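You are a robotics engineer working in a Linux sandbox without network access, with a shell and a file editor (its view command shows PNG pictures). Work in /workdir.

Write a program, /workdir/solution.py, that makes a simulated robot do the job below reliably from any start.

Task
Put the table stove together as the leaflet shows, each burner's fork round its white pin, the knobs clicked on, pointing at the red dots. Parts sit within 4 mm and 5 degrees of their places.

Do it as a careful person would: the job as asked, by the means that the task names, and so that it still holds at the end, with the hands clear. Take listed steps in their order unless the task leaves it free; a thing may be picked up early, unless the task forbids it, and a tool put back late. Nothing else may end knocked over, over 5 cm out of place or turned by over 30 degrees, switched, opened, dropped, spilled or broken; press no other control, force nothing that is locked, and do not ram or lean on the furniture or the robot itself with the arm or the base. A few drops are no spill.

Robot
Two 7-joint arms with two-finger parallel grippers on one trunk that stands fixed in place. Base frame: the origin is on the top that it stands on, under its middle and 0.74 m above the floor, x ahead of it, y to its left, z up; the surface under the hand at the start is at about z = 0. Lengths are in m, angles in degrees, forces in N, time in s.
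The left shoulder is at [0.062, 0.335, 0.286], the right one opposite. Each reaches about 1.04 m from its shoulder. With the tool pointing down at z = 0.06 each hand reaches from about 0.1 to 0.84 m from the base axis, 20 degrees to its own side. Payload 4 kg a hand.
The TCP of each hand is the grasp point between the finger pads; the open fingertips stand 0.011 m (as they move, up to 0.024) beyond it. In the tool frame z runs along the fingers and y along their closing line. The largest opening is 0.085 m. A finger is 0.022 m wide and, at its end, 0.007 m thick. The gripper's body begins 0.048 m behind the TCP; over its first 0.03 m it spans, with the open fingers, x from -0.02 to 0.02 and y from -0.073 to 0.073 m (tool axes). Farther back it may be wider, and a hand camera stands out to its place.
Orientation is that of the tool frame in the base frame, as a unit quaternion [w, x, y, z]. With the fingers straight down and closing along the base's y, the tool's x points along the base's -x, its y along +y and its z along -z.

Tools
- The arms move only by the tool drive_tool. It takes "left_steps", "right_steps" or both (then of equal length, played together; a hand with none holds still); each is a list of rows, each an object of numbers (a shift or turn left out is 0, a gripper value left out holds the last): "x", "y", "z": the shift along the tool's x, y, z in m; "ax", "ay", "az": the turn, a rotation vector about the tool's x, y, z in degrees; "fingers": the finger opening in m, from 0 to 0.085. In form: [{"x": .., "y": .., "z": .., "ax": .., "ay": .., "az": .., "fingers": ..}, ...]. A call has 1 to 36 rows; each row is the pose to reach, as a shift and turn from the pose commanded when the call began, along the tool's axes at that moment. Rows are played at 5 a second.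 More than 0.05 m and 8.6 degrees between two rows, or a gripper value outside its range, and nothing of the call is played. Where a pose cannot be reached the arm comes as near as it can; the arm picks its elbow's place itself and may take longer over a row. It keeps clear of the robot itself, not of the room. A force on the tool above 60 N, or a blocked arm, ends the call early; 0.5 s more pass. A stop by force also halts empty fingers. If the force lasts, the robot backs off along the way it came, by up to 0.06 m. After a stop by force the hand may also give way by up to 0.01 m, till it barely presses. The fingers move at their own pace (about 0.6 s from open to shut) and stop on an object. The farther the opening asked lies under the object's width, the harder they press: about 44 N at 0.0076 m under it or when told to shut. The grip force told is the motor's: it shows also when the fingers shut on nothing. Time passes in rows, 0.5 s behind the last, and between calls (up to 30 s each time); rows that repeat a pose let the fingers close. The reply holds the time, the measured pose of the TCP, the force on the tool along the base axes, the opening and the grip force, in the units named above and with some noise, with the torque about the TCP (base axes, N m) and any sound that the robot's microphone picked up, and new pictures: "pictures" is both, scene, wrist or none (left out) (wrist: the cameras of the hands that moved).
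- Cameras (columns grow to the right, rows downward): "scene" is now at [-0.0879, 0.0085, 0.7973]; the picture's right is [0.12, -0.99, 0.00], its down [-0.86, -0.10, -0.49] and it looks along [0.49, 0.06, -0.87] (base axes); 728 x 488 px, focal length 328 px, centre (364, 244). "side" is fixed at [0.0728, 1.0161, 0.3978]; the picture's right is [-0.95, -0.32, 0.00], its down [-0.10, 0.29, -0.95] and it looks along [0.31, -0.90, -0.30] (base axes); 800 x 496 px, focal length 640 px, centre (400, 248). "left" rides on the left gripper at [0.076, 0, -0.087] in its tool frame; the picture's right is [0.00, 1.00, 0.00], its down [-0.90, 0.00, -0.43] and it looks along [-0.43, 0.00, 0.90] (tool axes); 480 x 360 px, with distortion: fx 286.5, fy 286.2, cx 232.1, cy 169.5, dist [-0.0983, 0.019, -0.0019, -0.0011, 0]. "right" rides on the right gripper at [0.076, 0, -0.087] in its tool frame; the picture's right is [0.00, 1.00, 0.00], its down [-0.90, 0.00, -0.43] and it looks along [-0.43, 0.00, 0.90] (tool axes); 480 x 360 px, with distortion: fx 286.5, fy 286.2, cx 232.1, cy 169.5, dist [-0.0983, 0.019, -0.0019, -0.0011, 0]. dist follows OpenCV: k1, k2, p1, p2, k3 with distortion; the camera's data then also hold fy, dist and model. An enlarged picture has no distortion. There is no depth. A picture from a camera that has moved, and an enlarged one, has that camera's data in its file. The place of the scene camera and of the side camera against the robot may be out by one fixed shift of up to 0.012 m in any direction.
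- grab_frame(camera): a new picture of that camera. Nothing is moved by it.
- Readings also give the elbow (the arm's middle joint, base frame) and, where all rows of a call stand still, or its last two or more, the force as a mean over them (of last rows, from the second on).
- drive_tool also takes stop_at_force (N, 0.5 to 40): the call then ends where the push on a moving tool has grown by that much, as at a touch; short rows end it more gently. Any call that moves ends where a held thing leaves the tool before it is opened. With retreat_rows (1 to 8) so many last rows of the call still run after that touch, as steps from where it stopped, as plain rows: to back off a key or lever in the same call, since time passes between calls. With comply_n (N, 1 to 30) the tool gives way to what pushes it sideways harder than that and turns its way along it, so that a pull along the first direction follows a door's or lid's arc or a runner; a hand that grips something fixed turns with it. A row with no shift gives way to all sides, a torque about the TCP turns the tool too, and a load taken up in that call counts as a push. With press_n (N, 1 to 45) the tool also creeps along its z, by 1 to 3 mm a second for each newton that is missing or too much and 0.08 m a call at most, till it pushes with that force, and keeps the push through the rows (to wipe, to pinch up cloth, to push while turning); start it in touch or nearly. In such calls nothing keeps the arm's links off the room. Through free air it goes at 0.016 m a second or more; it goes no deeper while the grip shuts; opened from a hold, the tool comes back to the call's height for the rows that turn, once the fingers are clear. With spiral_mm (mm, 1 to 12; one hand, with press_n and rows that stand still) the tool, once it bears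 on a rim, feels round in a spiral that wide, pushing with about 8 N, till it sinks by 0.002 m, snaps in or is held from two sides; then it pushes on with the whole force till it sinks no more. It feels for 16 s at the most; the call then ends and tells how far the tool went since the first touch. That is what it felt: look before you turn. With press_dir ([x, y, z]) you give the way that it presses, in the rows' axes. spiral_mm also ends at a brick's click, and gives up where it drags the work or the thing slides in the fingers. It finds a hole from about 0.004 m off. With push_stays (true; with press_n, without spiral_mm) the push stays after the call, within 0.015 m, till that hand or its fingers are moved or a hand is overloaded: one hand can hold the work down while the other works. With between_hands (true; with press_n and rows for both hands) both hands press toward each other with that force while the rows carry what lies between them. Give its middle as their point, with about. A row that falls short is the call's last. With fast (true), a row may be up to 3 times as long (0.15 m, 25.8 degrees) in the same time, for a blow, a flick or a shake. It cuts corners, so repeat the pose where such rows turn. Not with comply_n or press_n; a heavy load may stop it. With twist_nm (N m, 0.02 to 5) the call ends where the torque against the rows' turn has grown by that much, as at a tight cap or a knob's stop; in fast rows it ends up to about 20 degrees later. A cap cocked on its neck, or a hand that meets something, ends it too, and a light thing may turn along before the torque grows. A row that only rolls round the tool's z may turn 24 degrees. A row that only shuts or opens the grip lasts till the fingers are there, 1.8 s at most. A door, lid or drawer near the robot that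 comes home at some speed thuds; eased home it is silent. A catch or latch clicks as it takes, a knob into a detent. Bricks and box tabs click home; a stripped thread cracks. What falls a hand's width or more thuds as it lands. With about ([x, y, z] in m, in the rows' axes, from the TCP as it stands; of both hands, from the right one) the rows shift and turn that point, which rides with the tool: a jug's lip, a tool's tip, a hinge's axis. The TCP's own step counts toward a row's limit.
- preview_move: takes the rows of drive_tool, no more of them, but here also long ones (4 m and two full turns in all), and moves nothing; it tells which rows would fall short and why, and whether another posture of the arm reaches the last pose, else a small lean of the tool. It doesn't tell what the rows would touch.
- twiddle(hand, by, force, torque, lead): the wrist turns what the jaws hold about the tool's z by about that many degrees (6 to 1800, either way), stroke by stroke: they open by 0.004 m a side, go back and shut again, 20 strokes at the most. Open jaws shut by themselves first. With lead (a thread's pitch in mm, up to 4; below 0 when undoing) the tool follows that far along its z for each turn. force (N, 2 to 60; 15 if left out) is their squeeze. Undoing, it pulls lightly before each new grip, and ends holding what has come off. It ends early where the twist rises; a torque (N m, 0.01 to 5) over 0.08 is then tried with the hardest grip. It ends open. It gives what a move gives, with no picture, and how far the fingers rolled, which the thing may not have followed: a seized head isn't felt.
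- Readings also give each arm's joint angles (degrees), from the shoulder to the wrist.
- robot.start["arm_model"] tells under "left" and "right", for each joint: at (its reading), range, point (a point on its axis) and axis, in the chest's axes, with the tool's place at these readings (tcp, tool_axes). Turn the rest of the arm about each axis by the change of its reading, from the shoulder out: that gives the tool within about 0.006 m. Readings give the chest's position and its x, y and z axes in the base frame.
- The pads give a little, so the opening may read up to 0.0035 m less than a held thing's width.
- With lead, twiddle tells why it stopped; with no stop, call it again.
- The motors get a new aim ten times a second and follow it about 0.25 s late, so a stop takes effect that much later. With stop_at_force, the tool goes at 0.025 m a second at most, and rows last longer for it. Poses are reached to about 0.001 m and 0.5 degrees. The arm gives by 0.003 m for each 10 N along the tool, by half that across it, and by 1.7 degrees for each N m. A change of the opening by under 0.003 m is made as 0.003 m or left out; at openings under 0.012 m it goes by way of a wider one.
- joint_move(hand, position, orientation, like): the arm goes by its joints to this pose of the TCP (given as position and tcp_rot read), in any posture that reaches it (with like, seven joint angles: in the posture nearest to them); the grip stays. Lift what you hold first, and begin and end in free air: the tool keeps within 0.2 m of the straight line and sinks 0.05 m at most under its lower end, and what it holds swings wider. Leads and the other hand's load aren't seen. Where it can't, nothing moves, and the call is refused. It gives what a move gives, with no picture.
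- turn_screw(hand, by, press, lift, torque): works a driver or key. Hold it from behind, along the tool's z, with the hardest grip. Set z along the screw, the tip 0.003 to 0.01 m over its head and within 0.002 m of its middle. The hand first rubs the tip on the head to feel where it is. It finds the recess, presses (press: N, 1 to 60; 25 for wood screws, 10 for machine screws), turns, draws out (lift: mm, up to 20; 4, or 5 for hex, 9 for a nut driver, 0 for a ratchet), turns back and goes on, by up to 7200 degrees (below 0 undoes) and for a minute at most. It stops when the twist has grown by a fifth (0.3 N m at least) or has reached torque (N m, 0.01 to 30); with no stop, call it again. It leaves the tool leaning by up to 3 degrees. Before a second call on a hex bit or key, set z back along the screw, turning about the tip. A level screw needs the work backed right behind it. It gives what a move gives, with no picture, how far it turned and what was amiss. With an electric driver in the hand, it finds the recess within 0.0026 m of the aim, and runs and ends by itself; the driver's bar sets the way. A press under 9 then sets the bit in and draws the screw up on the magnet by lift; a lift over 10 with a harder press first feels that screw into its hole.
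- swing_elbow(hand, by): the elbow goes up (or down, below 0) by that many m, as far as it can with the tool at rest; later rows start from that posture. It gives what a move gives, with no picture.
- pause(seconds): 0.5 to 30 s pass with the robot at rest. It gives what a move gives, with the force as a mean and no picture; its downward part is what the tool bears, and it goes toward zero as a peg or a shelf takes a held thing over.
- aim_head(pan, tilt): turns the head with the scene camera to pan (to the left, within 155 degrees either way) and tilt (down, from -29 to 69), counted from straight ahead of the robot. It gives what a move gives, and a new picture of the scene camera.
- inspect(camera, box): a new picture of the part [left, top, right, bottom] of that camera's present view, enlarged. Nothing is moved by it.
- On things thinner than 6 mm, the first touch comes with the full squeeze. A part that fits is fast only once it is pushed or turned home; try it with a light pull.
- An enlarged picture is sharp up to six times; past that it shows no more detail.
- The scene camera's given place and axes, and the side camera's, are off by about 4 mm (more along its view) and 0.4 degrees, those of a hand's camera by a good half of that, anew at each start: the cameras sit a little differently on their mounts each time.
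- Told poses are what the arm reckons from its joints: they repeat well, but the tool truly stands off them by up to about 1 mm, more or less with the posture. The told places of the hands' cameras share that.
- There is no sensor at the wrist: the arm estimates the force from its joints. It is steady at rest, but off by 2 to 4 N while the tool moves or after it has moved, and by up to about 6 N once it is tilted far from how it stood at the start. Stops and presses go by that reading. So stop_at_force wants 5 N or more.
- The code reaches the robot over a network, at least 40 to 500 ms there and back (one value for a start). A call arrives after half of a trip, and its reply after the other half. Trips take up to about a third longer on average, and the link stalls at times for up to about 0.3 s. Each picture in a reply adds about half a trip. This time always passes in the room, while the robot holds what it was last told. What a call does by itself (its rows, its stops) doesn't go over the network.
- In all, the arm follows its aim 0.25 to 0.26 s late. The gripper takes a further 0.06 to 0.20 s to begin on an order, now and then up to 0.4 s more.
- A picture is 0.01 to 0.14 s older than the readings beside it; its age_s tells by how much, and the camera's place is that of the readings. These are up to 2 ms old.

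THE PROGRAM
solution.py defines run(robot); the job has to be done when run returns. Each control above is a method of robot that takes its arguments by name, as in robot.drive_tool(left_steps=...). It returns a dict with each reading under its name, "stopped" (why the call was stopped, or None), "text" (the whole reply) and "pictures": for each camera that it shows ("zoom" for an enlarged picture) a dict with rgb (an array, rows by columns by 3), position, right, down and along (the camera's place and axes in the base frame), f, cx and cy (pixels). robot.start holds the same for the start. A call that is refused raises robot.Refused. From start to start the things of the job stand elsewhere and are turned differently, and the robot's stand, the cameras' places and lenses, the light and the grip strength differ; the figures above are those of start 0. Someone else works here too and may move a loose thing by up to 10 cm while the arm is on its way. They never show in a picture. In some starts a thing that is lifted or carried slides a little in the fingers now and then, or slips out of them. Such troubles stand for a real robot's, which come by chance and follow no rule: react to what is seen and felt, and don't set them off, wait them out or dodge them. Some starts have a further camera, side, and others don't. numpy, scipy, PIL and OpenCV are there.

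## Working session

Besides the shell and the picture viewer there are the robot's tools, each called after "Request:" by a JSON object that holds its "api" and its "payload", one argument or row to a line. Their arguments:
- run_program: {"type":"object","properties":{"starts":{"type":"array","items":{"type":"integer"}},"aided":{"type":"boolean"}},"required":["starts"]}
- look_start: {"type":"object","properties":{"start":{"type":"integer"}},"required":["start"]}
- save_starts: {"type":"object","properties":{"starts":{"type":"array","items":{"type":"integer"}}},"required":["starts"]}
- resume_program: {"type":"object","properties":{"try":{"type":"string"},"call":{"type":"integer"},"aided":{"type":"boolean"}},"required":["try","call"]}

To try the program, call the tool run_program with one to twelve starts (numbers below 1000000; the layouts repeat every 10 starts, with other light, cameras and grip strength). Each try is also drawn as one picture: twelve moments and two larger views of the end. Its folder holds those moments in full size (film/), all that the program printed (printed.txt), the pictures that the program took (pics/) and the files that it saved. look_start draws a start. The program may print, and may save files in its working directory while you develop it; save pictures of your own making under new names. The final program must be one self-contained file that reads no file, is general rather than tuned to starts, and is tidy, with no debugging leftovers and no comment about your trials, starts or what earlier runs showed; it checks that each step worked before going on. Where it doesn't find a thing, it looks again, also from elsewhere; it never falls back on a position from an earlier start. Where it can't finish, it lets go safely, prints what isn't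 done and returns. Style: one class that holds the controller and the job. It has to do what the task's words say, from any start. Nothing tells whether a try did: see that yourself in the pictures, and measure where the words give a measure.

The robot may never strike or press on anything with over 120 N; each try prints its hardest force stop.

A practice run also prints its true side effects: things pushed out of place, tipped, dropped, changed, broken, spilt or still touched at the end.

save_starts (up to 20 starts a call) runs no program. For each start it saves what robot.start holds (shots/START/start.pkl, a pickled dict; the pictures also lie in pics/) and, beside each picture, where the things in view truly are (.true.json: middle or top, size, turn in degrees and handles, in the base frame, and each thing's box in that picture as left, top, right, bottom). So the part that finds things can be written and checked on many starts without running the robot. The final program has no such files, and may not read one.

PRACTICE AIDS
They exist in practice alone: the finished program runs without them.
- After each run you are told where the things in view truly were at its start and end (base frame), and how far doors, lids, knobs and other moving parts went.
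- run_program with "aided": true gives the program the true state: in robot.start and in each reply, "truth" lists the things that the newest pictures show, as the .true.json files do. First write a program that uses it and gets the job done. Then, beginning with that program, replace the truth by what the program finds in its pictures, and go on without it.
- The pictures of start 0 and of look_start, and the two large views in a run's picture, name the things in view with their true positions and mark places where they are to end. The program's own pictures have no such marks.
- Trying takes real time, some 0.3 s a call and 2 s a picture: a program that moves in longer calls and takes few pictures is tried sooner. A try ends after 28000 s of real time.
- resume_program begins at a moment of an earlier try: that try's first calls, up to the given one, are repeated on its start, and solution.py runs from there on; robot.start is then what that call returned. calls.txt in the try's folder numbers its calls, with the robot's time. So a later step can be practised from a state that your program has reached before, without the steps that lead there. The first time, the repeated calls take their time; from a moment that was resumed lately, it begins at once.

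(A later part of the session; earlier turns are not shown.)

View /workdir/tmp/a.png

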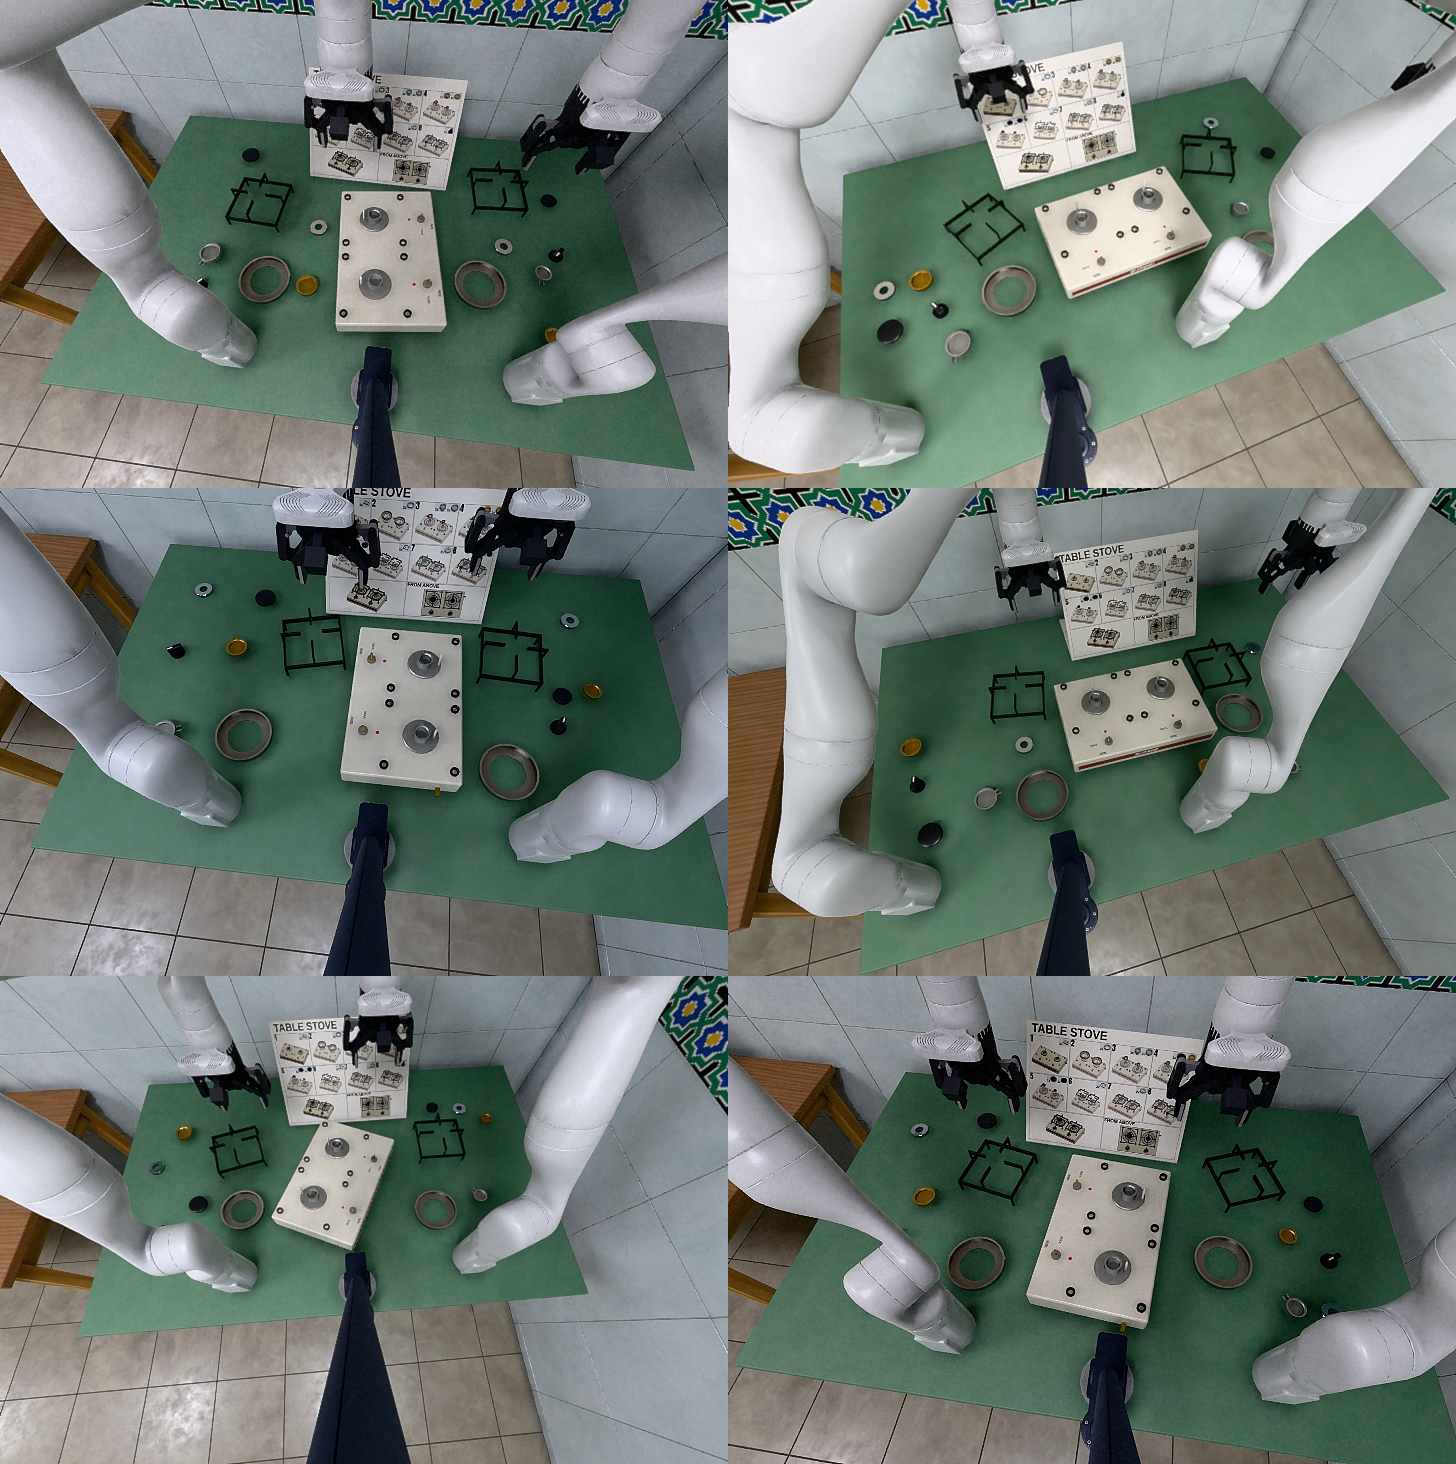

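View /workdir/tmp/b.png

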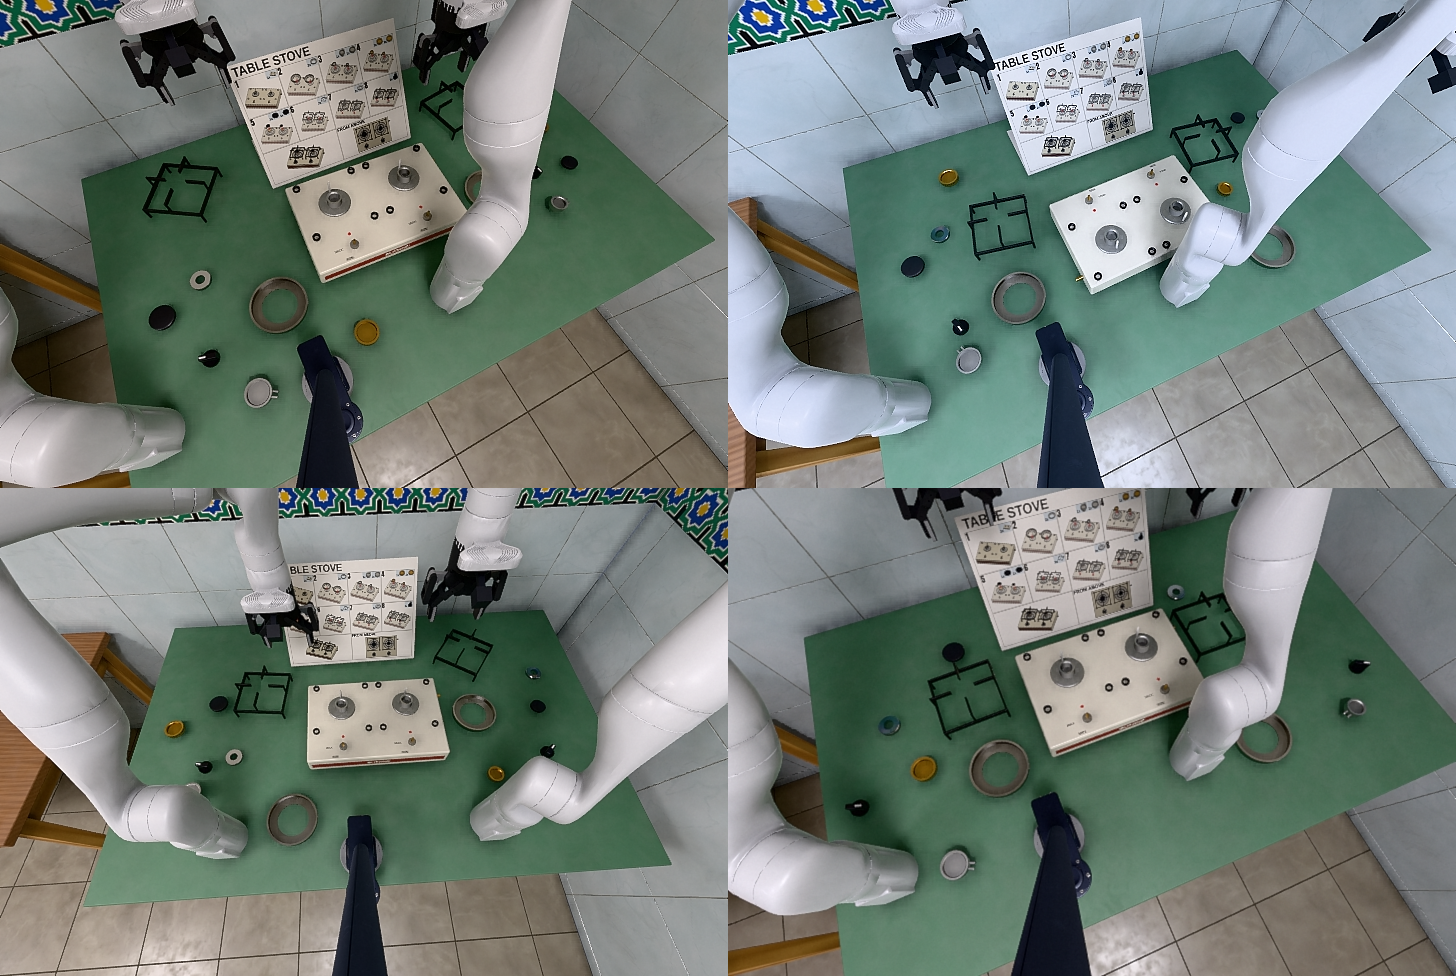

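```bash
cd /workdir; cat > solution.py <<'E'
import numpy as np, time
def run(robot):
    def z(cam, box):
        t=time.time()
        r=robot.inspect(camera=cam, box=box)
        p=r['pictures']['zoom']
        print(cam, box, p['rgb'].shape, {k:v for k,v in p.items() if k!='rgb'}, time.time()-t)
        return r
    r=z('scene',[225,15,415,190]); print(r['text']); print(r.keys())
    z('scene',[235,55,335,125])
    z('scene',[315,35,415,105])
    z('scene',[245,95,345,175])
    z('scene',[315,75,415,155])
    z('scene',[280,135,470,290])
    z('scene',[290,170,400,270])
    z('scene',[140,150,230,230])
    z('scene',[140,260,320,420])
    z('scene',[230,360,290,420])
    z('scene',[340,305,400,355])
    z('side',[0,0,800,496])
E
```

```text
(no output)
```

Request:
{"api": "run_program", "payload": {
  "starts": [6]
}}

```text
start 6: the program ran to its end; ended at 2 s after 12 calls; force stops 0; side effects: none; picture: runs/003_start6/film.png
truly, at the start (base frame, m): table stove middle [0.316, -0.276, 0.057], turned -93.0 degrees; drip pan middle [0.2, 0.034, 0.008], turned 62.0 degrees; large burner middle [0.039, 0.126, 0.016], turned 150.0 degrees; large flame ring middle [0.057, -0.115, 0.01], turned 131.0 degrees; large burner cap middle [0.286, 0.276, 0.008], turned 107.0 degrees; pan support middle [0.592, 0.15, 0.037], turned -122.0 degrees; knob ring middle [0.339, 0.178, 0.005], turned -54.0 degrees; drip pan middle [0.249, -0.572, 0.008], turned -84.0 degrees; small burner middle [0.13, -0.701, 0.016], turned 174.0 degrees; small flame ring middle [0.366, -0.836, 0.01], turned 153.0 degrees; small burner cap middle [0.229, -0.826, 0.008], turned -75.0 degrees; pan support middle [0.533, -0.645, 0.037], turned -170.0 degrees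; knob ring middle [0.564, -0.793, 0.005], turned -116.0 degrees; gas knob middle [0.155, 0.204, 0.014], turned -14.0 degrees; gas knob middle [0.246, -0.72, 0.014], turned 95.0 degrees; leaflet middle [0.606, -0.272, 0.133], turned -91.0 degrees
truly, at the end (base frame, m): table stove middle [0.316, -0.276, 0.057], turned -93.0 degrees; drip pan middle [0.2, 0.034, 0.008], turned 62.0 degrees; large burner middle [0.039, 0.126, 0.016], turned 150.0 degrees; large flame ring middle [0.057, -0.115, 0.01], turned 131.0 degrees; large burner cap middle [0.286, 0.276, 0.008], turned 107.0 degrees; pan support middle [0.592, 0.15, 0.037], turned -122.0 degrees; knob ring middle [0.339, 0.178, 0.005], turned -54.0 degrees; drip pan middle [0.249, -0.572, 0.008], turned -84.0 degrees; small burner middle [0.13, -0.701, 0.016], turned 174.0 degrees; small flame ring middle [0.366, -0.836, 0.01], turned 153.0 degrees; small burner cap middle [0.229, -0.826, 0.008], turned -75.0 degrees; pan support middle [0.533, -0.645, 0.037], turned -170.0 degrees; knob ring middle [0.564, -0.793, 0.005], turned -116.0 degrees; gas knob middle [0.155, 0.204, 0.014], turned -14.0 degrees; gas knob middle [0.246, -0.72, 0.014], turned 95.0 degrees; leaflet middle [0.606, -0.272, 0.133], turned -91.0 degrees
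 'along': array([ 0.4083, -0.196 , -0.8915]), 'f': 2166.5, 'cx': 784.9, 'cy': 908.9, 'age_s': 0.029} 0.5037257671356201
scene [315, 75, 415, 155] (488, 728, 3) {'position': array([-0.0977, -0.0299,  0.7941]), 'right': array([-0.4327, -0.9016,  0.    ]), 'down': array([-0.8038,  0.3857, -0.4529]), 'along': array([ 0.4083, -0.196 , -0.8915]), 'f': 2166.5, 'cx': 357.9, 'cy': 1030.9, 'age_s': 0.046} 0.5007081031799316
scene [280, 135, 470, 290] (488, 728, 3) {'position': array([-0.0977, -0.0299,  0.7941]), 'right': array([-0.4327, -0.9016,  0.    ]), 'down': array([-0.8038,  0.3857, -0.4529]), 'along': array([ 0.4083, -0.196 , -0.8915]), 'f': 1118.2, 'cx': 329.4, 'cy': 343.2, 'age_s': 0.042} 0.5027363300323486
scene [290, 170, 400, 270] (488, 728, 3) {'position': array([-0.0977, -0.0299,  0.7941]), 'right': array([-0.4327, -0.9016,  0.    ]), 'down': array([-0.8038,  0.3857, -0.4529]), 'along': array([ 0.4083, -0.196 , -0.8915]), 'f': 1733.2, 'cx': 456.7, 'cy': 361.1, 'age_s': 0.016} 0.5026288032531738
scene [140, 150, 230, 230] (488, 728, 3) {'position': array([-0.0977, -0.0299,  0.7941]), 'right': array([-0.4327, -0.9016,  0.    ]), 'down': array([-0.8038,  0.3857, -0.4529]), 'along': array([ 0.4083, -0.196 , -0.8915]), 'f': 2166.5, 'cx': 1455.9, 'cy': 573.4, 'age_s': 0.023} 0.5262782573699951
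scene [140, 260, 320, 420] (488, 728, 3) {'position': array([-0.0977, -0.0299,  0.7941]), 'right': array([-0.4327, -0.9016,  0.    ]), 'down': array([-0.8038,  0.3857, -0.4529]), 'along': array([ 0.4083, -0.196 , -0.8915]), 'f': 1083.3, 'cx': 772.7, 'cy': -48.8, 'age_s': 0.03} 0.49227428436279297
scene [230, 360, 290, 420] (488, 728, 3) {'position': array([-0.0977, -0.0299,  0.7941]), 'right': array([-0.4327, -0.9016,  0.    ]), 'down': array([-0.8038,  0.3857, -0.4529]), 'along': array([ 0.4083, -0.196 , -0.8915]), 'f': 2888.7, 'cx': 1209.9, 'cy': -943.5, 'age_s': 0.027} 0.47412943840026855
scene [340, 305, 400, 355] (488, 728, 3) {'position': array([-0.0977, -0.0299,  0.7941]), 'right': array([-0.4327, -0.9016,  0.    ]), 'down': array([-0.8038,  0.3857, -0.4529]), 'along': array([ 0.4083, -0.196 , -0.8915]), 'f': 3466.5, 'cx': 305.4, 'cy': -595.4, 'age_s': 0.034} 0.4867594242095947
side [0, 0, 800, 496] (496, 800, 3) {'position': array([0.4782, 1.0662, 0.7264]), 'right': array([-0.9846,  0.175 ,  0.    ]), 'down': array([ 0.0815,  0.4587, -0.8849]), 'along': array([-0.1549, -0.8712, -0.4659]), 'f': 681.4, 'cx': 400.0, 'cy': 248.0, 'age_s': 0.069} 0.6414952278137207
```

```bash
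cd /workdir; ls -R runs/003_start6; cat runs/003_start6/calls.txt; head -30 runs/003_start6/printed.txt; python3 -c "
import cv2,numpy as np,glob
f=sorted(glob.glob('runs/003_start6/pics/*zoom*.png'));print(f)
im=[cv2.imread(x) for x in f]
cv2.imwrite('tmp/a.png',np.vstack([np.hstack(im[1:3]),np.hstack(im[3:5])]))
cv2.imwrite('tmp/b.png',np.vstack([np.hstack(im[5:7]),np.hstack(im[7:9]),np.hstack(im[9:11])]))
"
```

```text
runs/003_start6:
calls.txt
film
film.png
pics
printed.txt
solution.py

runs/003_start6/film:
00_0s.png
01_0s.png
02_0s.png
03_0s.png
04_0s.png
05_0s.png
06_2s.png
07_2s.png
08_2s.png
09_2s.png
10_2s.png
11_2s.png

runs/003_start6/pics:
000_left.json
000_left.png
000_right.json
000_right.png
000_scene.json
000_scene.png
000_side.json
000_side.png
001_zoom.json
001_zoom.png
002_zoom.json
002_zoom.png
003_zoom.json
003_zoom.png
004_zoom.json
004_zoom.png
005_zoom.json
005_zoom.png
006_zoom.json
006_zoom.png
007_zoom.json
007_zoom.png
008_zoom.json
008_zoom.png
009_zoom.json
009_zoom.png
010_zoom.json
010_zoom.png
011_zoom.json
011_zoom.png
012_zoom.json
012_zoom.png
1 0.1 s inspect
2 0.2 s inspect
3 0.4 s inspect
4 0.5 s inspect
5 0.7 s inspect
6 0.8 s inspect
7 0.9 s inspect
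8 1.1 s inspect
9 1.2 s inspect
10 1.3 s inspect
11 1.5 s inspect
12 1.6 s inspect
scene [225, 15, 415, 190] (488, 728, 3) {'position': array([-0.0977, -0.0299,  0.7941]), 'right': array([-0.4327, -0.9016,  0.    ]), 'down': array([-0.8038,  0.3857, -0.4529]), 'along': array([ 0.4083, -0.196 , -0.8915]), 'f': 990.4, 'cx': 486.7, 'cy': 638.6, 'age_s': 0.018} 0.7909033298492432
2.79 times; it has an f, cx and cy of its own
dict_keys(['stopped', 'text', '2.79 times; it has an f, cx and cy of its own', 'pictures'])
scene [235, 55, 335, 125] (488, 728, 3) {'position': array([-0.0977, -0.0299,  0.7941]), 'right': array([-0.4327, -0.9016,  0.    ]), 'down': array([-0.8038,  0.3857, -0.4529]), 'along': array([ 0.4083, -0.196 , -0.8915]), 'f': 2476.0, 'cx': 914.7, 'cy': 1317.6, 'age_s': 0.025} 0.5429985523223877
scene [315, 35, 415, 105] (488, 728, 3) {'position': array([-0.0977, -0.0299,  0.7941]), 'right': array([-0.4327, -0.9016,  0.    ]), 'down': array([-0.8038,  0.3857, -0.4529]), 'along': array([ 0.4083, -0.196 , -0.8915]), 'f': 2476.0, 'cx': 357.0, 'cy': 1457.0, 'age_s': 0.022} 0.5062310695648193
scene [245, 95, 345, 175] (488, 728, 3) {'position': array([-0.0977, -0.0299,  0.7941]), 'right': array([-0.4327, -0.9016,  0.    ]), 'down': array([-0.8038,  0.3857, -0.4529]), 'along': array([ 0.4083, -0.196 , -0.8915]), 'f': 2166.5, 'cx': 784.9, 'cy': 908.9, 'age_s': 0.029} 0.5037257671356201
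scene [315, 75, 415, 155] (488, 728, 3) {'position': array([-0.0977, -0.0299,  0.7941]), 'right': array([-0.4327, -0.9016,  0.    ]), 'down': array([-0.8038,  0.3857, -0.4529]), 'along': array([ 0.4083, -0.196 , -0.8915]), 'f': 2166.5, 'cx': 357.9, 'cy': 1030.9, 'age_s': 0.046} 0.5007081031799316
scene [280, 135, 470, 290] (488, 728, 3) {'position': array([-0.0977, -0.0299,  0.7941]), 'right': array([-0.4327, -0.9016,  0.    ]), 'down': array([-0.8038,  0.3857, -0.4529]), 'along': array([ 0.4083, -0.196 , -0.8915]), 'f': 1118.2, 'cx': 329.4, 'cy': 343.2, 'age_s': 0.042} 0.5027363300323486
scene [290, 170, 400, 270] (488, 728, 3) {'position': array([-0.0977, -0.0299,  0.7941]), 'right': array([-0.4327, -0.9016,  0.    ]), 'down': array([-0.8038,  0.3857, -0.4529]), 'along': array([ 0.4083, -0.196 , -0.8915]), 'f': 1733.2, 'cx': 456.7, 'cy': 361.1, 'age_s': 0.016} 0.5026288032531738
scene [140, 150, 230, 230] (488, 728, 3) {'position': array([-0.0977, -0.0299,  0.7941]), 'right': array([-0.4327, -0.9016,  0.    ]), 'down': array([-0.8038,  0.3857, -0.4529]), 'along': array([ 0.4083, -0.196 , -0.8915]), 'f': 2166.5, 'cx': 1455.9, 'cy': 573.4, 'age_s': 0.023} 0.5262782573699951
scene [140, 260, 320, 420] (488, 728, 3) {'position': array([-0.0977, -0.0299,  0.7941]), 'right': array([-0.4327, -0.9016,  0.    ]), 'down': array([-0.8038,  0.3857, -0.4529]), 'along': array([ 0.4083, -0.196 , -0.8915]), 'f': 1083.3, 'cx': 772.7, 'cy': -48.8, 'age_s': 0.03} 0.49227428436279297
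scene [230, 360, 290, 420] (488, 728, 3) {'position': array([-0.0977, -0.0299,  0.7941]), 'right': array([-0.4327, -0.9016,  0.    ]), 'down': array([-0.8038,  0.3857, -0.4529]), 'along': array([ 0.4083, -0.196 , -0.8915]), 'f': 2888.7, 'cx': 1209.9, 'cy': -943.5, 'age_s': 0.027} 0.47412943840026855
scene [340, 305, 400, 355] (488, 728, 3) {'position': array([-0.0977, -0.0299,  0.7941]), 'right': array([-0.4327, -0.9016,  0.    ]), 'down': array([-0.8038,  0.3857, -0.4529]), 'along': array([ 0.4083, -0.196 , -0.8915]), 'f': 3466.5, 'cx': 305.4, 'cy': -595.4, 'age_s': 0.034} 0.4867594242095947
side [0, 0, 800, 496] (496, 800, 3) {'position': array([0.4782, 1.0662, 0.7264]), 'right': array([-0.9846,  0.175 ,  0.    ]), 'down': array([ 0.0815,  0.4587, -0.8849]), 'along': array([-0.1549, -0.8712, -0.4659]), 'f': 681.4, 'cx': 400.0, 'cy': 248.0, 'age_s': 0.069} 0.6414952278137207
['runs/003_start6/pics/001_zoom.png', 'runs/003_start6/pics/002_zoom.png', 'runs/003_start6/pics/003_zoom.png', 'runs/003_start6/pics/004_zoom.png', 'runs/003_start6/pics/005_zoom.png', 'runs/003_start6/pics/006_zoom.png', 'runs/003_start6/pics/007_zoom.png', 'runs/003_start6/pics/008_zoom.png', 'runs/003_start6/pics/009_zoom.png', 'runs/003_start6/pics/010_zoom.png', 'runs/003_start6/pics/011_zoom.png', 'runs/003_start6/pics/012_zoom.png']
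```

View /workdir/tmp/a.png

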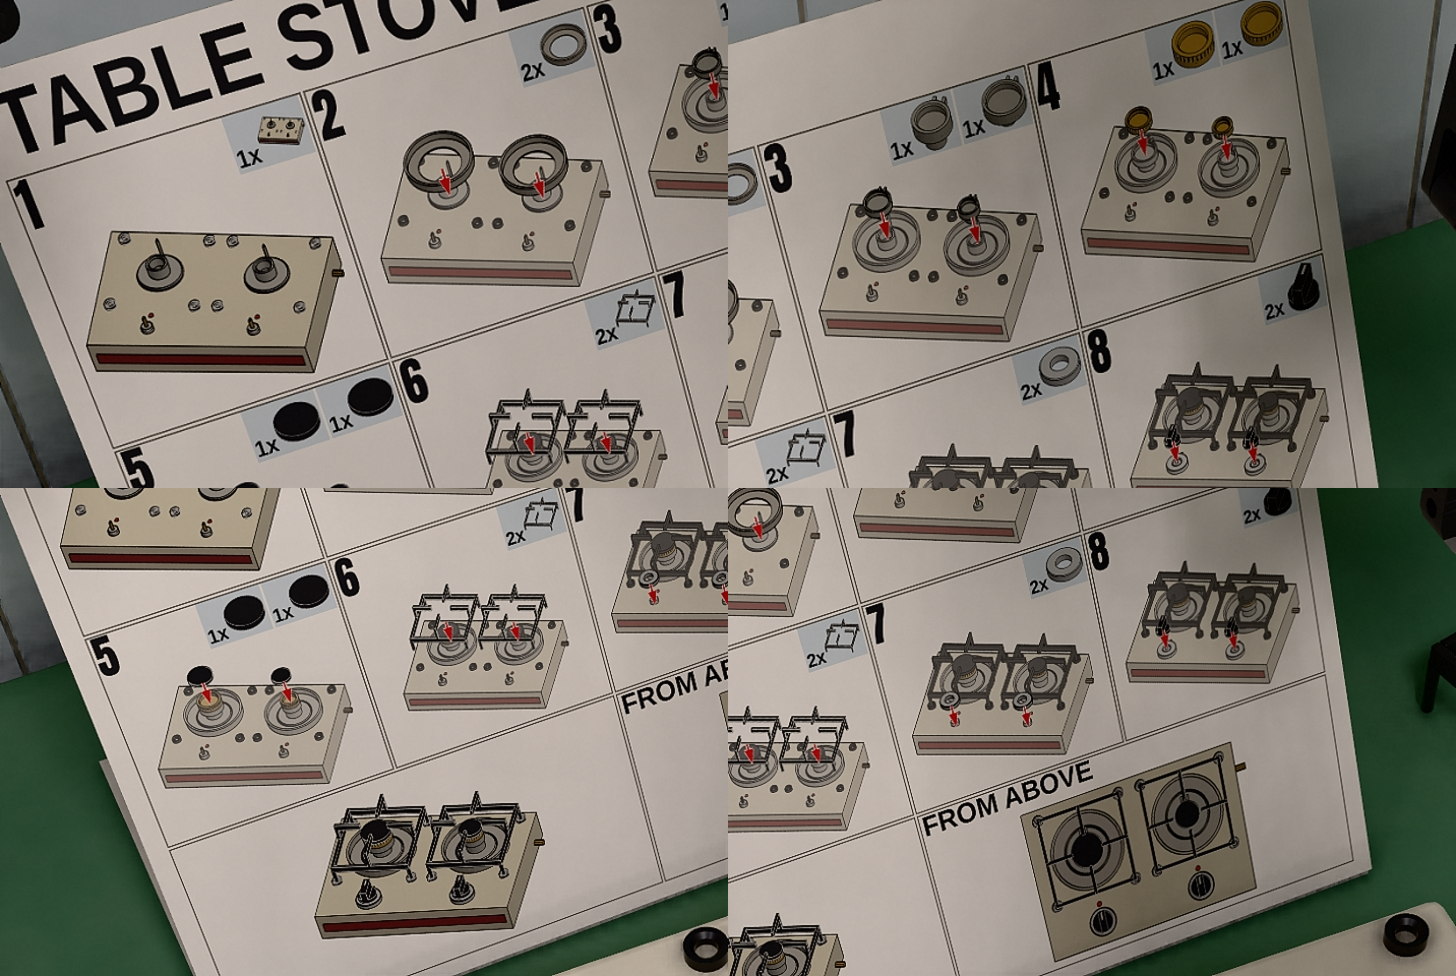

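View /workdir/tmp/b.png

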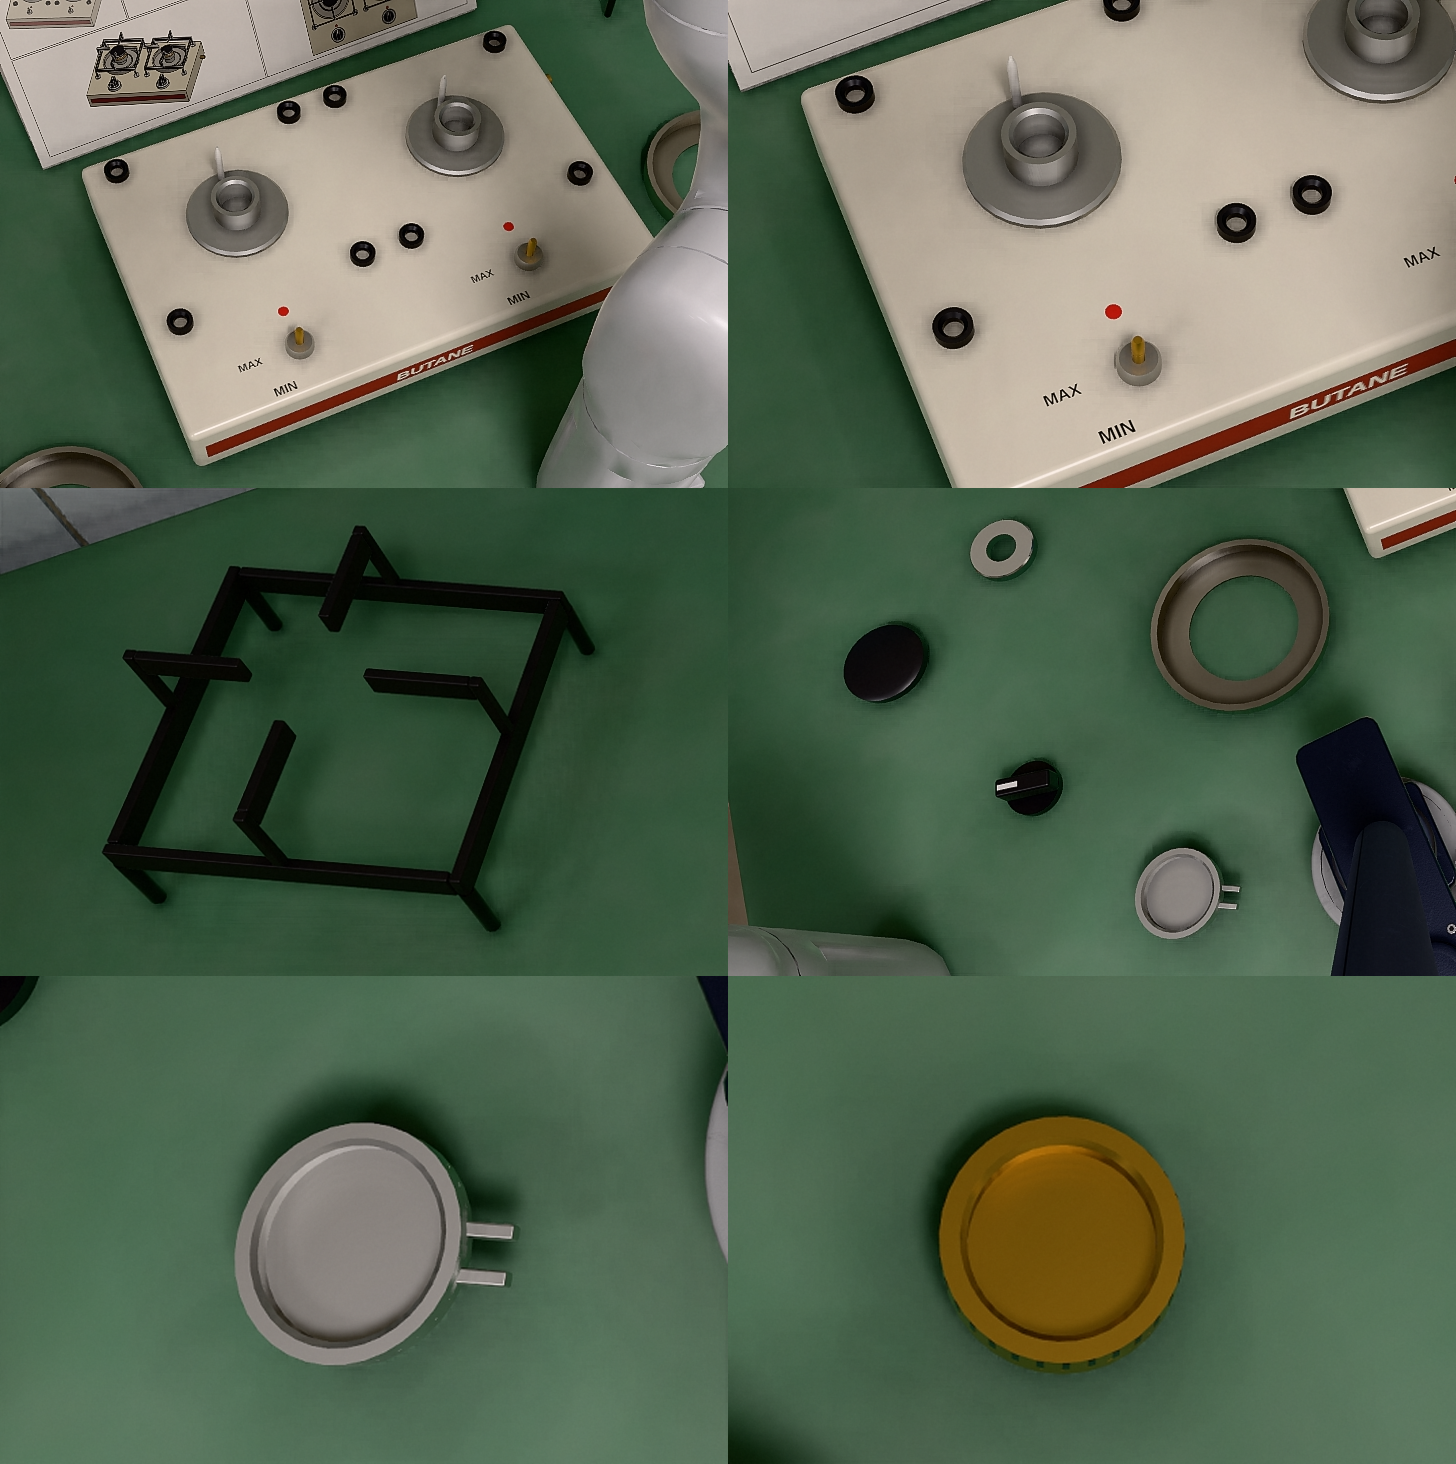

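View /workdir/runs/003_start6/film.png

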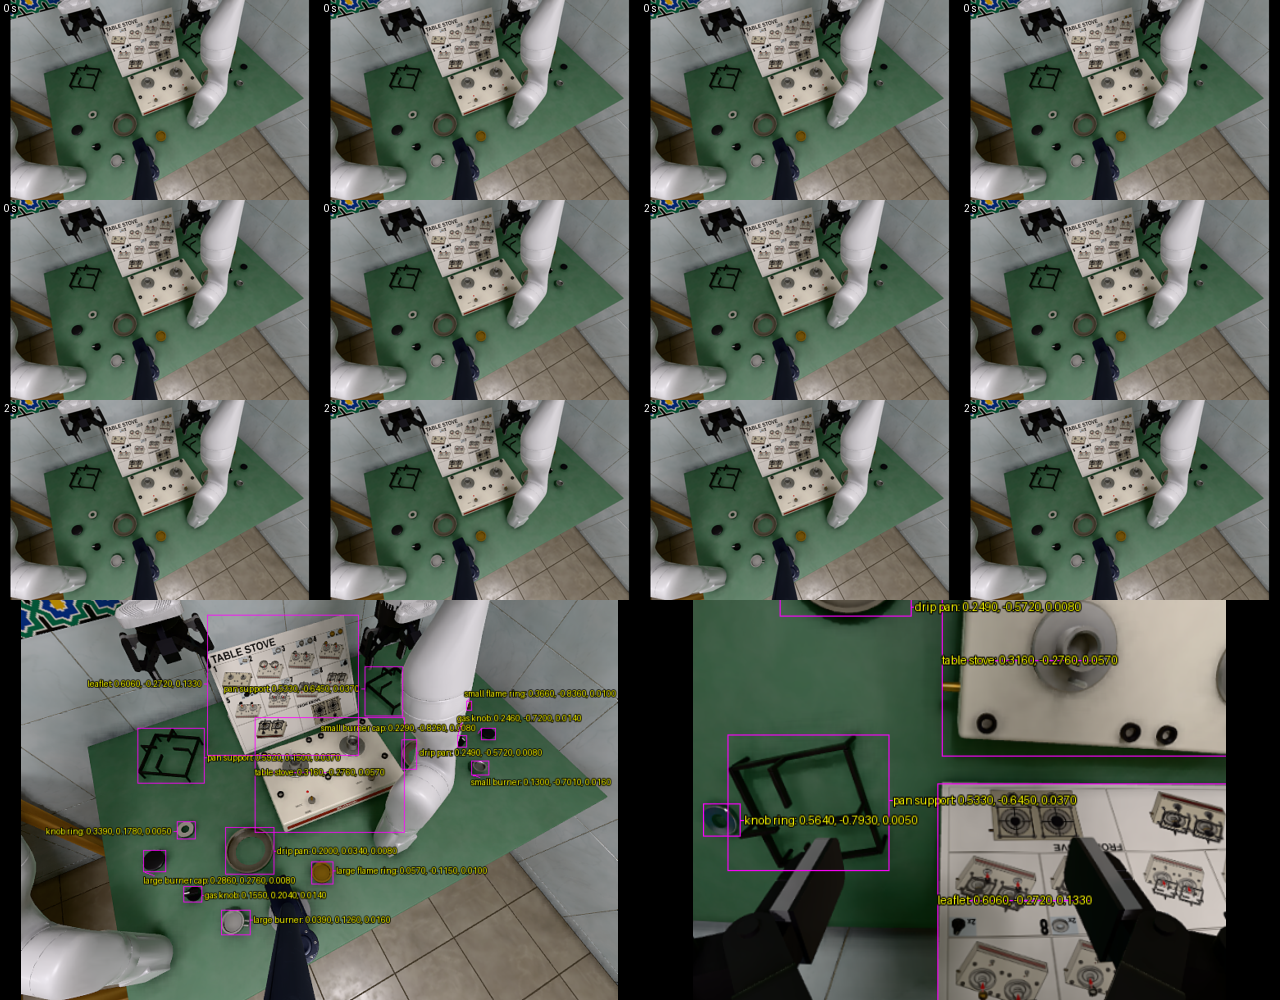

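```bash
cd /workdir; cat > tmp/tr.py <<'E'
import json,glob,numpy as np,pickle
def truth(s):
    th={}
    for f in glob.glob(f'/workdir/shots/{s}/pics/*.true.json'):
        for t in json.load(open(f))['things']:
            th[(t['name'],tuple(t['centre']))]=t
    return [th[k] for k in sorted(th)]
def start(s): return pickle.load(open(f'/workdir/shots/{s}/start.pkl','rb'))
E
python3 -c "
import sys; sys.path.insert(0,'tmp')
from tr import *
L=np.array([.06,.33]);R=np.array([.06,-.33])
for s in range(10):
    d=start(s)
    print('--',s,d['arm_model']['left']['point'][0],d['arm_model']['right']['point'][0],d['chest position'],d['left_joint angles'],d['right_joint angles'],d['pictures']['scene']['f'],d['pictures']['left']['f'],d['pictures']['left'].get('dist'))
    o=[]
    for t in truth(s):
        c=np.array(t['centre'][:2]); a,b=np.linalg.norm(c-L),np.linalg.norm(c-R)
        if t['name']=='table stove':
            y=np.radians(t['yaw']);Rm=np.array([[np.cos(y),-np.sin(y)],[np.sin(y),np.cos(y)]])
            for n,p in (('bL',(-.097,.04)),('bS',(.08,.04)),('kL',(-.097,-.085)),('kS',(.08,-.085))):
                q=c+Rm@p; o.append(f'{n} {np.linalg.norm(q-L):.2f}/{np.linalg.norm(q-R):.2f}')
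        elif t['name']!='leaflet' and not(.26<a<.7 or .26<b<.7): o.append(f'{t[\"name\"]} {a:.2f}/{b:.2f}')
    print('   ','; '.join(o))
"
```

```text
-- 0 [0.06, 0.33, -0.1283] [0.06, -0.33, -0.1283] [-0.0001, 0.0002, 0.2856] [24.6, 11.1, -16.9, 82.8, 3.2, 86.5, 138.6] [116.4, -30.2, 70.9, 99.2, 28.5, 91.3, 132.5] 328.2 286.5 [-0.0983  0.019  -0.0019 -0.0011  0.    ]
    gas knob 0.19/0.81; large burner 0.26/0.83; small flame ring 0.74/0.13; bL 0.35/0.40; bS 0.45/0.51; kL 0.46/0.30; kS 0.54/0.44
-- 1 [0.06, 0.33, -0.1283] [0.06, -0.33, -0.1283] [-0.0002, -0.0001, 0.2857] [33.3, 46.3, -15.1, 37.8, 11.0, 96.9, 137.4] [-56.2, 5.0, 17.8, 93.6, -1.6, 81.6, -105.8] 346.5 286.5 [-0.0983  0.019  -0.0019 -0.0011  0.    ]
    bL 0.59/0.36; bS 0.75/0.33; kL 0.54/0.25; kS 0.71/0.21
-- 2 [0.06, 0.33, -0.1283] [0.06, -0.33, -0.1283] [0.0, 0.0001, 0.2858] [20.0, 10.3, -20.9, 86.0, 3.7, 84.4, 139.1] [-11.0, 16.8, -46.0, 85.0, 12.1, 83.3, 144.8] 366.8 286.5 [-0.0983  0.019  -0.0019 -0.0011  0.    ]
    large burner 0.21/0.83; small burner 0.77/0.13; bL 0.55/0.43; bS 0.46/0.30; kL 0.46/0.51; kS 0.34/0.41
-- 3 [0.06, 0.33, -0.1283] [0.06, -0.33, -0.1283] [0.0, -0.0002, 0.2858] [39.3, 46.1, 2.0, 39.1, -1.4, 94.8, 141.9] [-20.7, 23.5, 25.3, 79.3, -10.0, 79.4, -134.1] 327.8 286.5 [-0.0983  0.019  -0.0019 -0.0011  0.    ]
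    gas knob 0.25/0.71; small flame ring 0.73/0.12; bL 0.60/0.38; bS 0.75/0.34; kL 0.54/0.27; kS 0.70/0.21
-- 4 [0.06, 0.33, -0.1283] [0.06, -0.33, -0.1283] [0.0001, -0.0, 0.2857] [-7.3, 8.8, -27.1, 100.3, 4.2, 71.8, 159.3] [21.0, 22.2, -17.7, 72.7, 6.7, 86.0, 142.1] 271.7 286.5 [-0.0983  0.019  -0.0019 -0.0011  0.    ]
    gas knob 0.84/0.21; large burner 0.17/0.81; small burner 0.75/0.20; bL 0.30/0.49; bS 0.47/0.52; kL 0.36/0.36; kS 0.51/0.40
-- 5 [0.06, 0.33, -0.1283] [0.06, -0.33, -0.1283] [0.0, 0.0, 0.2858] [122.5, -33.9, 72.4, 100.5, 32.0, 90.7, 127.0] [16.3, 9.7, -24.6, 84.3, 4.1, 86.9, 139.2] 373.8 286.5 [-0.0983  0.019  -0.0019 -0.0011  0.    ]
    knob ring 0.80/0.20; large burner 0.20/0.85; small burner 0.72/0.15; bL 0.47/0.47; bS 0.36/0.38; kL 0.41/0.57; kS 0.26/0.49
-- 6 [0.06, 0.33, -0.1283] [0.06, -0.33, -0.1283] [0.0002, -0.0, 0.2857] [35.4, 30.0, -8.7, 52.9, 4.4, 97.3, 137.6] [22.9, 15.9, 57.7, 98.8, -14.0, 73.0, -142.1] 355.2 286.5 [-0.0983  0.019  -0.0019 -0.0011  0.    ]
    bL 0.59/0.34; bS 0.75/0.29; kL 0.53/0.23; kS 0.70/0.17
-- 7 [0.06, 0.33, -0.1283] [0.06, -0.33, -0.1283] [0.0001, -0.0, 0.2858] [34.5, 30.8, -11.9, 53.8, 6.1, 95.9, 136.0] [-46.3, 4.6, 28.9, 91.3, -2.2, 84.6, -104.6] 330.9 286.5 [-0.0983  0.019  -0.0019 -0.0011  0.    ]
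    bL 0.74/0.17; bS 0.57/0.19; kL 0.77/0.29; kS 0.61/0.30
-- 8 [0.06, 0.33, -0.1283] [0.06, -0.33, -0.1283] [0.0002, 0.0, 0.2857] [2.2, 20.9, -34.9, 88.8, 12.3, 74.1, 141.3] [-36.4, 19.3, -75.0, 86.3, 18.7, 88.6, 141.8] 296.7 286.5 [-0.0983  0.019  -0.0019 -0.0011  0.    ]
    gas knob 0.22/0.78; knob ring 0.22/0.71; large burner 0.16/0.78; small burner 0.85/0.20; small flame ring 0.72/0.13; bL 0.45/0.49; bS 0.58/0.38; kL 0.37/0.41; kS 0.52/0.28
-- 9 [0.06, 0.33, -0.1283] [0.06, -0.33, -0.1283] [0.0, 0.0, 0.2857] [43.1, 32.8, 2.5, 48.0, -1.4, 99.4, 138.8] [0.7, 22.0, 38.8, 88.3, -14.1, 74.7, -140.3] 369.2 286.5 [-0.0983  0.019  -0.0019 -0.0011  0.    ]
    drip pan 0.83/0.17; gas knob 0.17/0.72; bL 0.55/0.33; bS 0.71/0.28; kL 0.50/0.24; kS 0.67/0.15
```

```bash
cd /workdir; mkdir -p dev; cat > dev/lib0.py <<'E'
import numpy as np, time, pickle
from scipy.spatial.transform import Rotation as Rot
def q2R(q): return Rot.from_quat([q[1],q[2],q[3],q[0]]).as_matrix()
def R2q(R):
    x,y,z,w=Rot.from_matrix(R).as_quat(); return [float(w),float(x),float(y),float(z)]
def Rz(a): return Rot.from_euler('z',a,degrees=True).as_matrix()
def Ry(a): return Rot.from_euler('y',a,degrees=True).as_matrix()
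DOWN=np.diag([-1.,1,-1])
def tool(yaw,lean=0): return Rz(yaw)@DOWN@Ry(lean)
CAMP=np.array([.076,0,-.087]); CAMA=np.array([-.4314,0,.9022])
class B:
    def __init__(s,robot):
        s.r=robot; s.st=dict(robot.start); s.n=0
    def upd(s,r):
        s.st.update(r); return r
    def pose(s,h): return np.array(s.st[h+'_position']),q2R(s.st[h+'_tcp_rot'])
    def rows(s,h,p,R,step=.04,astep=8,f=None):
        p0,R0=s.pose(h); d=R0.T@(np.array(p)-p0); w=Rot.from_matrix(R0.T@R).as_rotvec(degrees=True)
        n=int(max(1,np.ceil(np.linalg.norm(d)/step),np.ceil(np.linalg.norm(w)/astep)))
        rows=[dict(zip(('x','y','z','ax','ay','az'),map(float,np.r_[d,w]*(i+1)/n))) for i in range(n)]
        if f is not None:
            for r in rows: r['fingers']=f
        return rows
    def go(s,h,p,R=None,f=None,step=.04,say=True,**k):
        if R is None: R=s.pose(h)[1]
        t=time.time()
        r=s.upd(s.r.drive_tool(**{h+'_steps':s.rows(h,p,R,step,f=f)},**k))
        if say: s.say(h,p,R,r,t)
        return r
    def say(s,h,p,R,r,t):
        p1,R1=s.pose(h)
        print('go',h,np.round(p,4),'err',np.round((p1-p)*1000,1),np.round(Rot.from_matrix(R1@R.T).as_rotvec(degrees=True),2),'q',r[h+'_joint angles'],'F',r[h+'_contact_force'],'w',r[h+'_grip_width'],r['stopped'],'t',r['t'],round(time.time()-t,1))
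    def jm(s,h,p,R,**k):
        t=time.time()
        try: r=s.upd(s.r.joint_move(hand=h,position=[float(v) for v in p],orientation=R2q(R),**k))
        except s.r.Refused as e: print('refused',e); return None
        s.say(h,p,R,r,t); return r
    def grip(s,h,f):
        r=s.upd(s.r.drive_tool(**{h+'_steps':[{'fingers':f}]})); print('grip',f,r[h+'_grip_width'],r[h+'_grip_force'],r[h+'_contact_force']); return r
    def campose(s,target,dist,yaw,lean):
        R=tool(yaw,lean); return np.array(target)-dist*R@CAMA-R@CAMP,R
    def zoom(s,h,pt,k=4,name=None):
        p,R=s.pose(h); c=p+R@CAMP; v=R.T@(np.array(pt)-c)
        z=v@CAMA; u=232+286*v[1]/z; w=169.5+286*(v@np.array([-.9022,0,-.4314]))/z
        a,b=240/k,180/k
        u=np.clip(u,a,480-a); w=np.clip(w,b,360-b)
        r=s.r.inspect(camera=h,box=[int(u-a),int(w-b),int(u+a),int(w+b)])
        s.keep(name,h,r['pictures']['zoom']); return r['pictures']['zoom']
    def keep(s,name,h,pic):
        s.n+=1
        pickle.dump(dict(pic=pic,h=h,pose=s.pose(h) if h in('left','right') else None),open(f'{name or s.n}.pkl','wb'))
E
cat > dev/e1.py <<'E'
def run(robot):
    import os; print(os.getcwd(), os.listdir('.'), os.cpu_count())
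    b=B(robot)
    print(robot.start.get('truth') and robot.start['truth'][:2] if isinstance(robot.start.get('truth'),list) else robot.start.get('truth'))
    r=b.go('right',[.35,-.45,.35],tool(0)); print(r['text']); print(r.keys())
    for p,R in (([.16,-.39,.02],tool(0)),([.16,-.39,.02],tool(-30,25)),([.16,-.39,.02],tool(-30,-25)),([.5,-.3,.1],tool(170)),([.5,-.3,.1],tool(-170)),([.3,.42,.02],tool(60))):
        t=time.time()
        r=robot.preview_move(right_steps=b.rows('right',p,R,9,999)); print(time.time()-t,r)
    h='left'
    # stove, left burner at approx
    y=np.radians(6);S=lambda a,c,z:np.array([.329,-.001,0])+Rz(6)@np.array([a,c,z])
    b.go(h,*b.campose(S(-.01,0,.065),.36,0,25.5)); b.keep('top0',h,robot.grab_frame(camera=h)['pictures'][h])
    for i,(a,c) in enumerate([(-.1,.05),(.08,.05),(-.1,-.07),(.08,-.07)]): b.zoom(h,S(a,c,.065),2,f'top{i+1}')
    b.go(h,*b.campose(S(-.097,.04,.08),.2,0,25.5)); b.zoom(h,S(-.097,.04,.08),2.5,'sock_top')
    b.go(h,*b.campose(S(-.097,-.085,.08),.2,0,25.5)); b.zoom(h,S(-.097,-.085,.08),6,'shaft_top')
    b.go(h,*b.campose(S(-.097,-.085,.08),.25,-30,0))
    b.go(h,*b.campose(S(-.097,-.085,.08),.25,-80,-25)); b.zoom(h,S(-.097,-.085,.08),6,'shaft_side'); b.zoom(h,S(-.097,.04,.08),2,'sock_side')
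    b.go(h,[.35,.1,.3],tool(0))
    for i,bx in enumerate([[330,200,450,280],[450,200,570,280],[300,380,450,470],[440,310,540,380],[60,340,160,410]]):
        b.keep(f'side{i}','side',robot.inspect(camera='side',box=bx)['pictures']['zoom'])
E
cat dev/lib0.py dev/e1.py > solution.py
```

```text
(no output)
```

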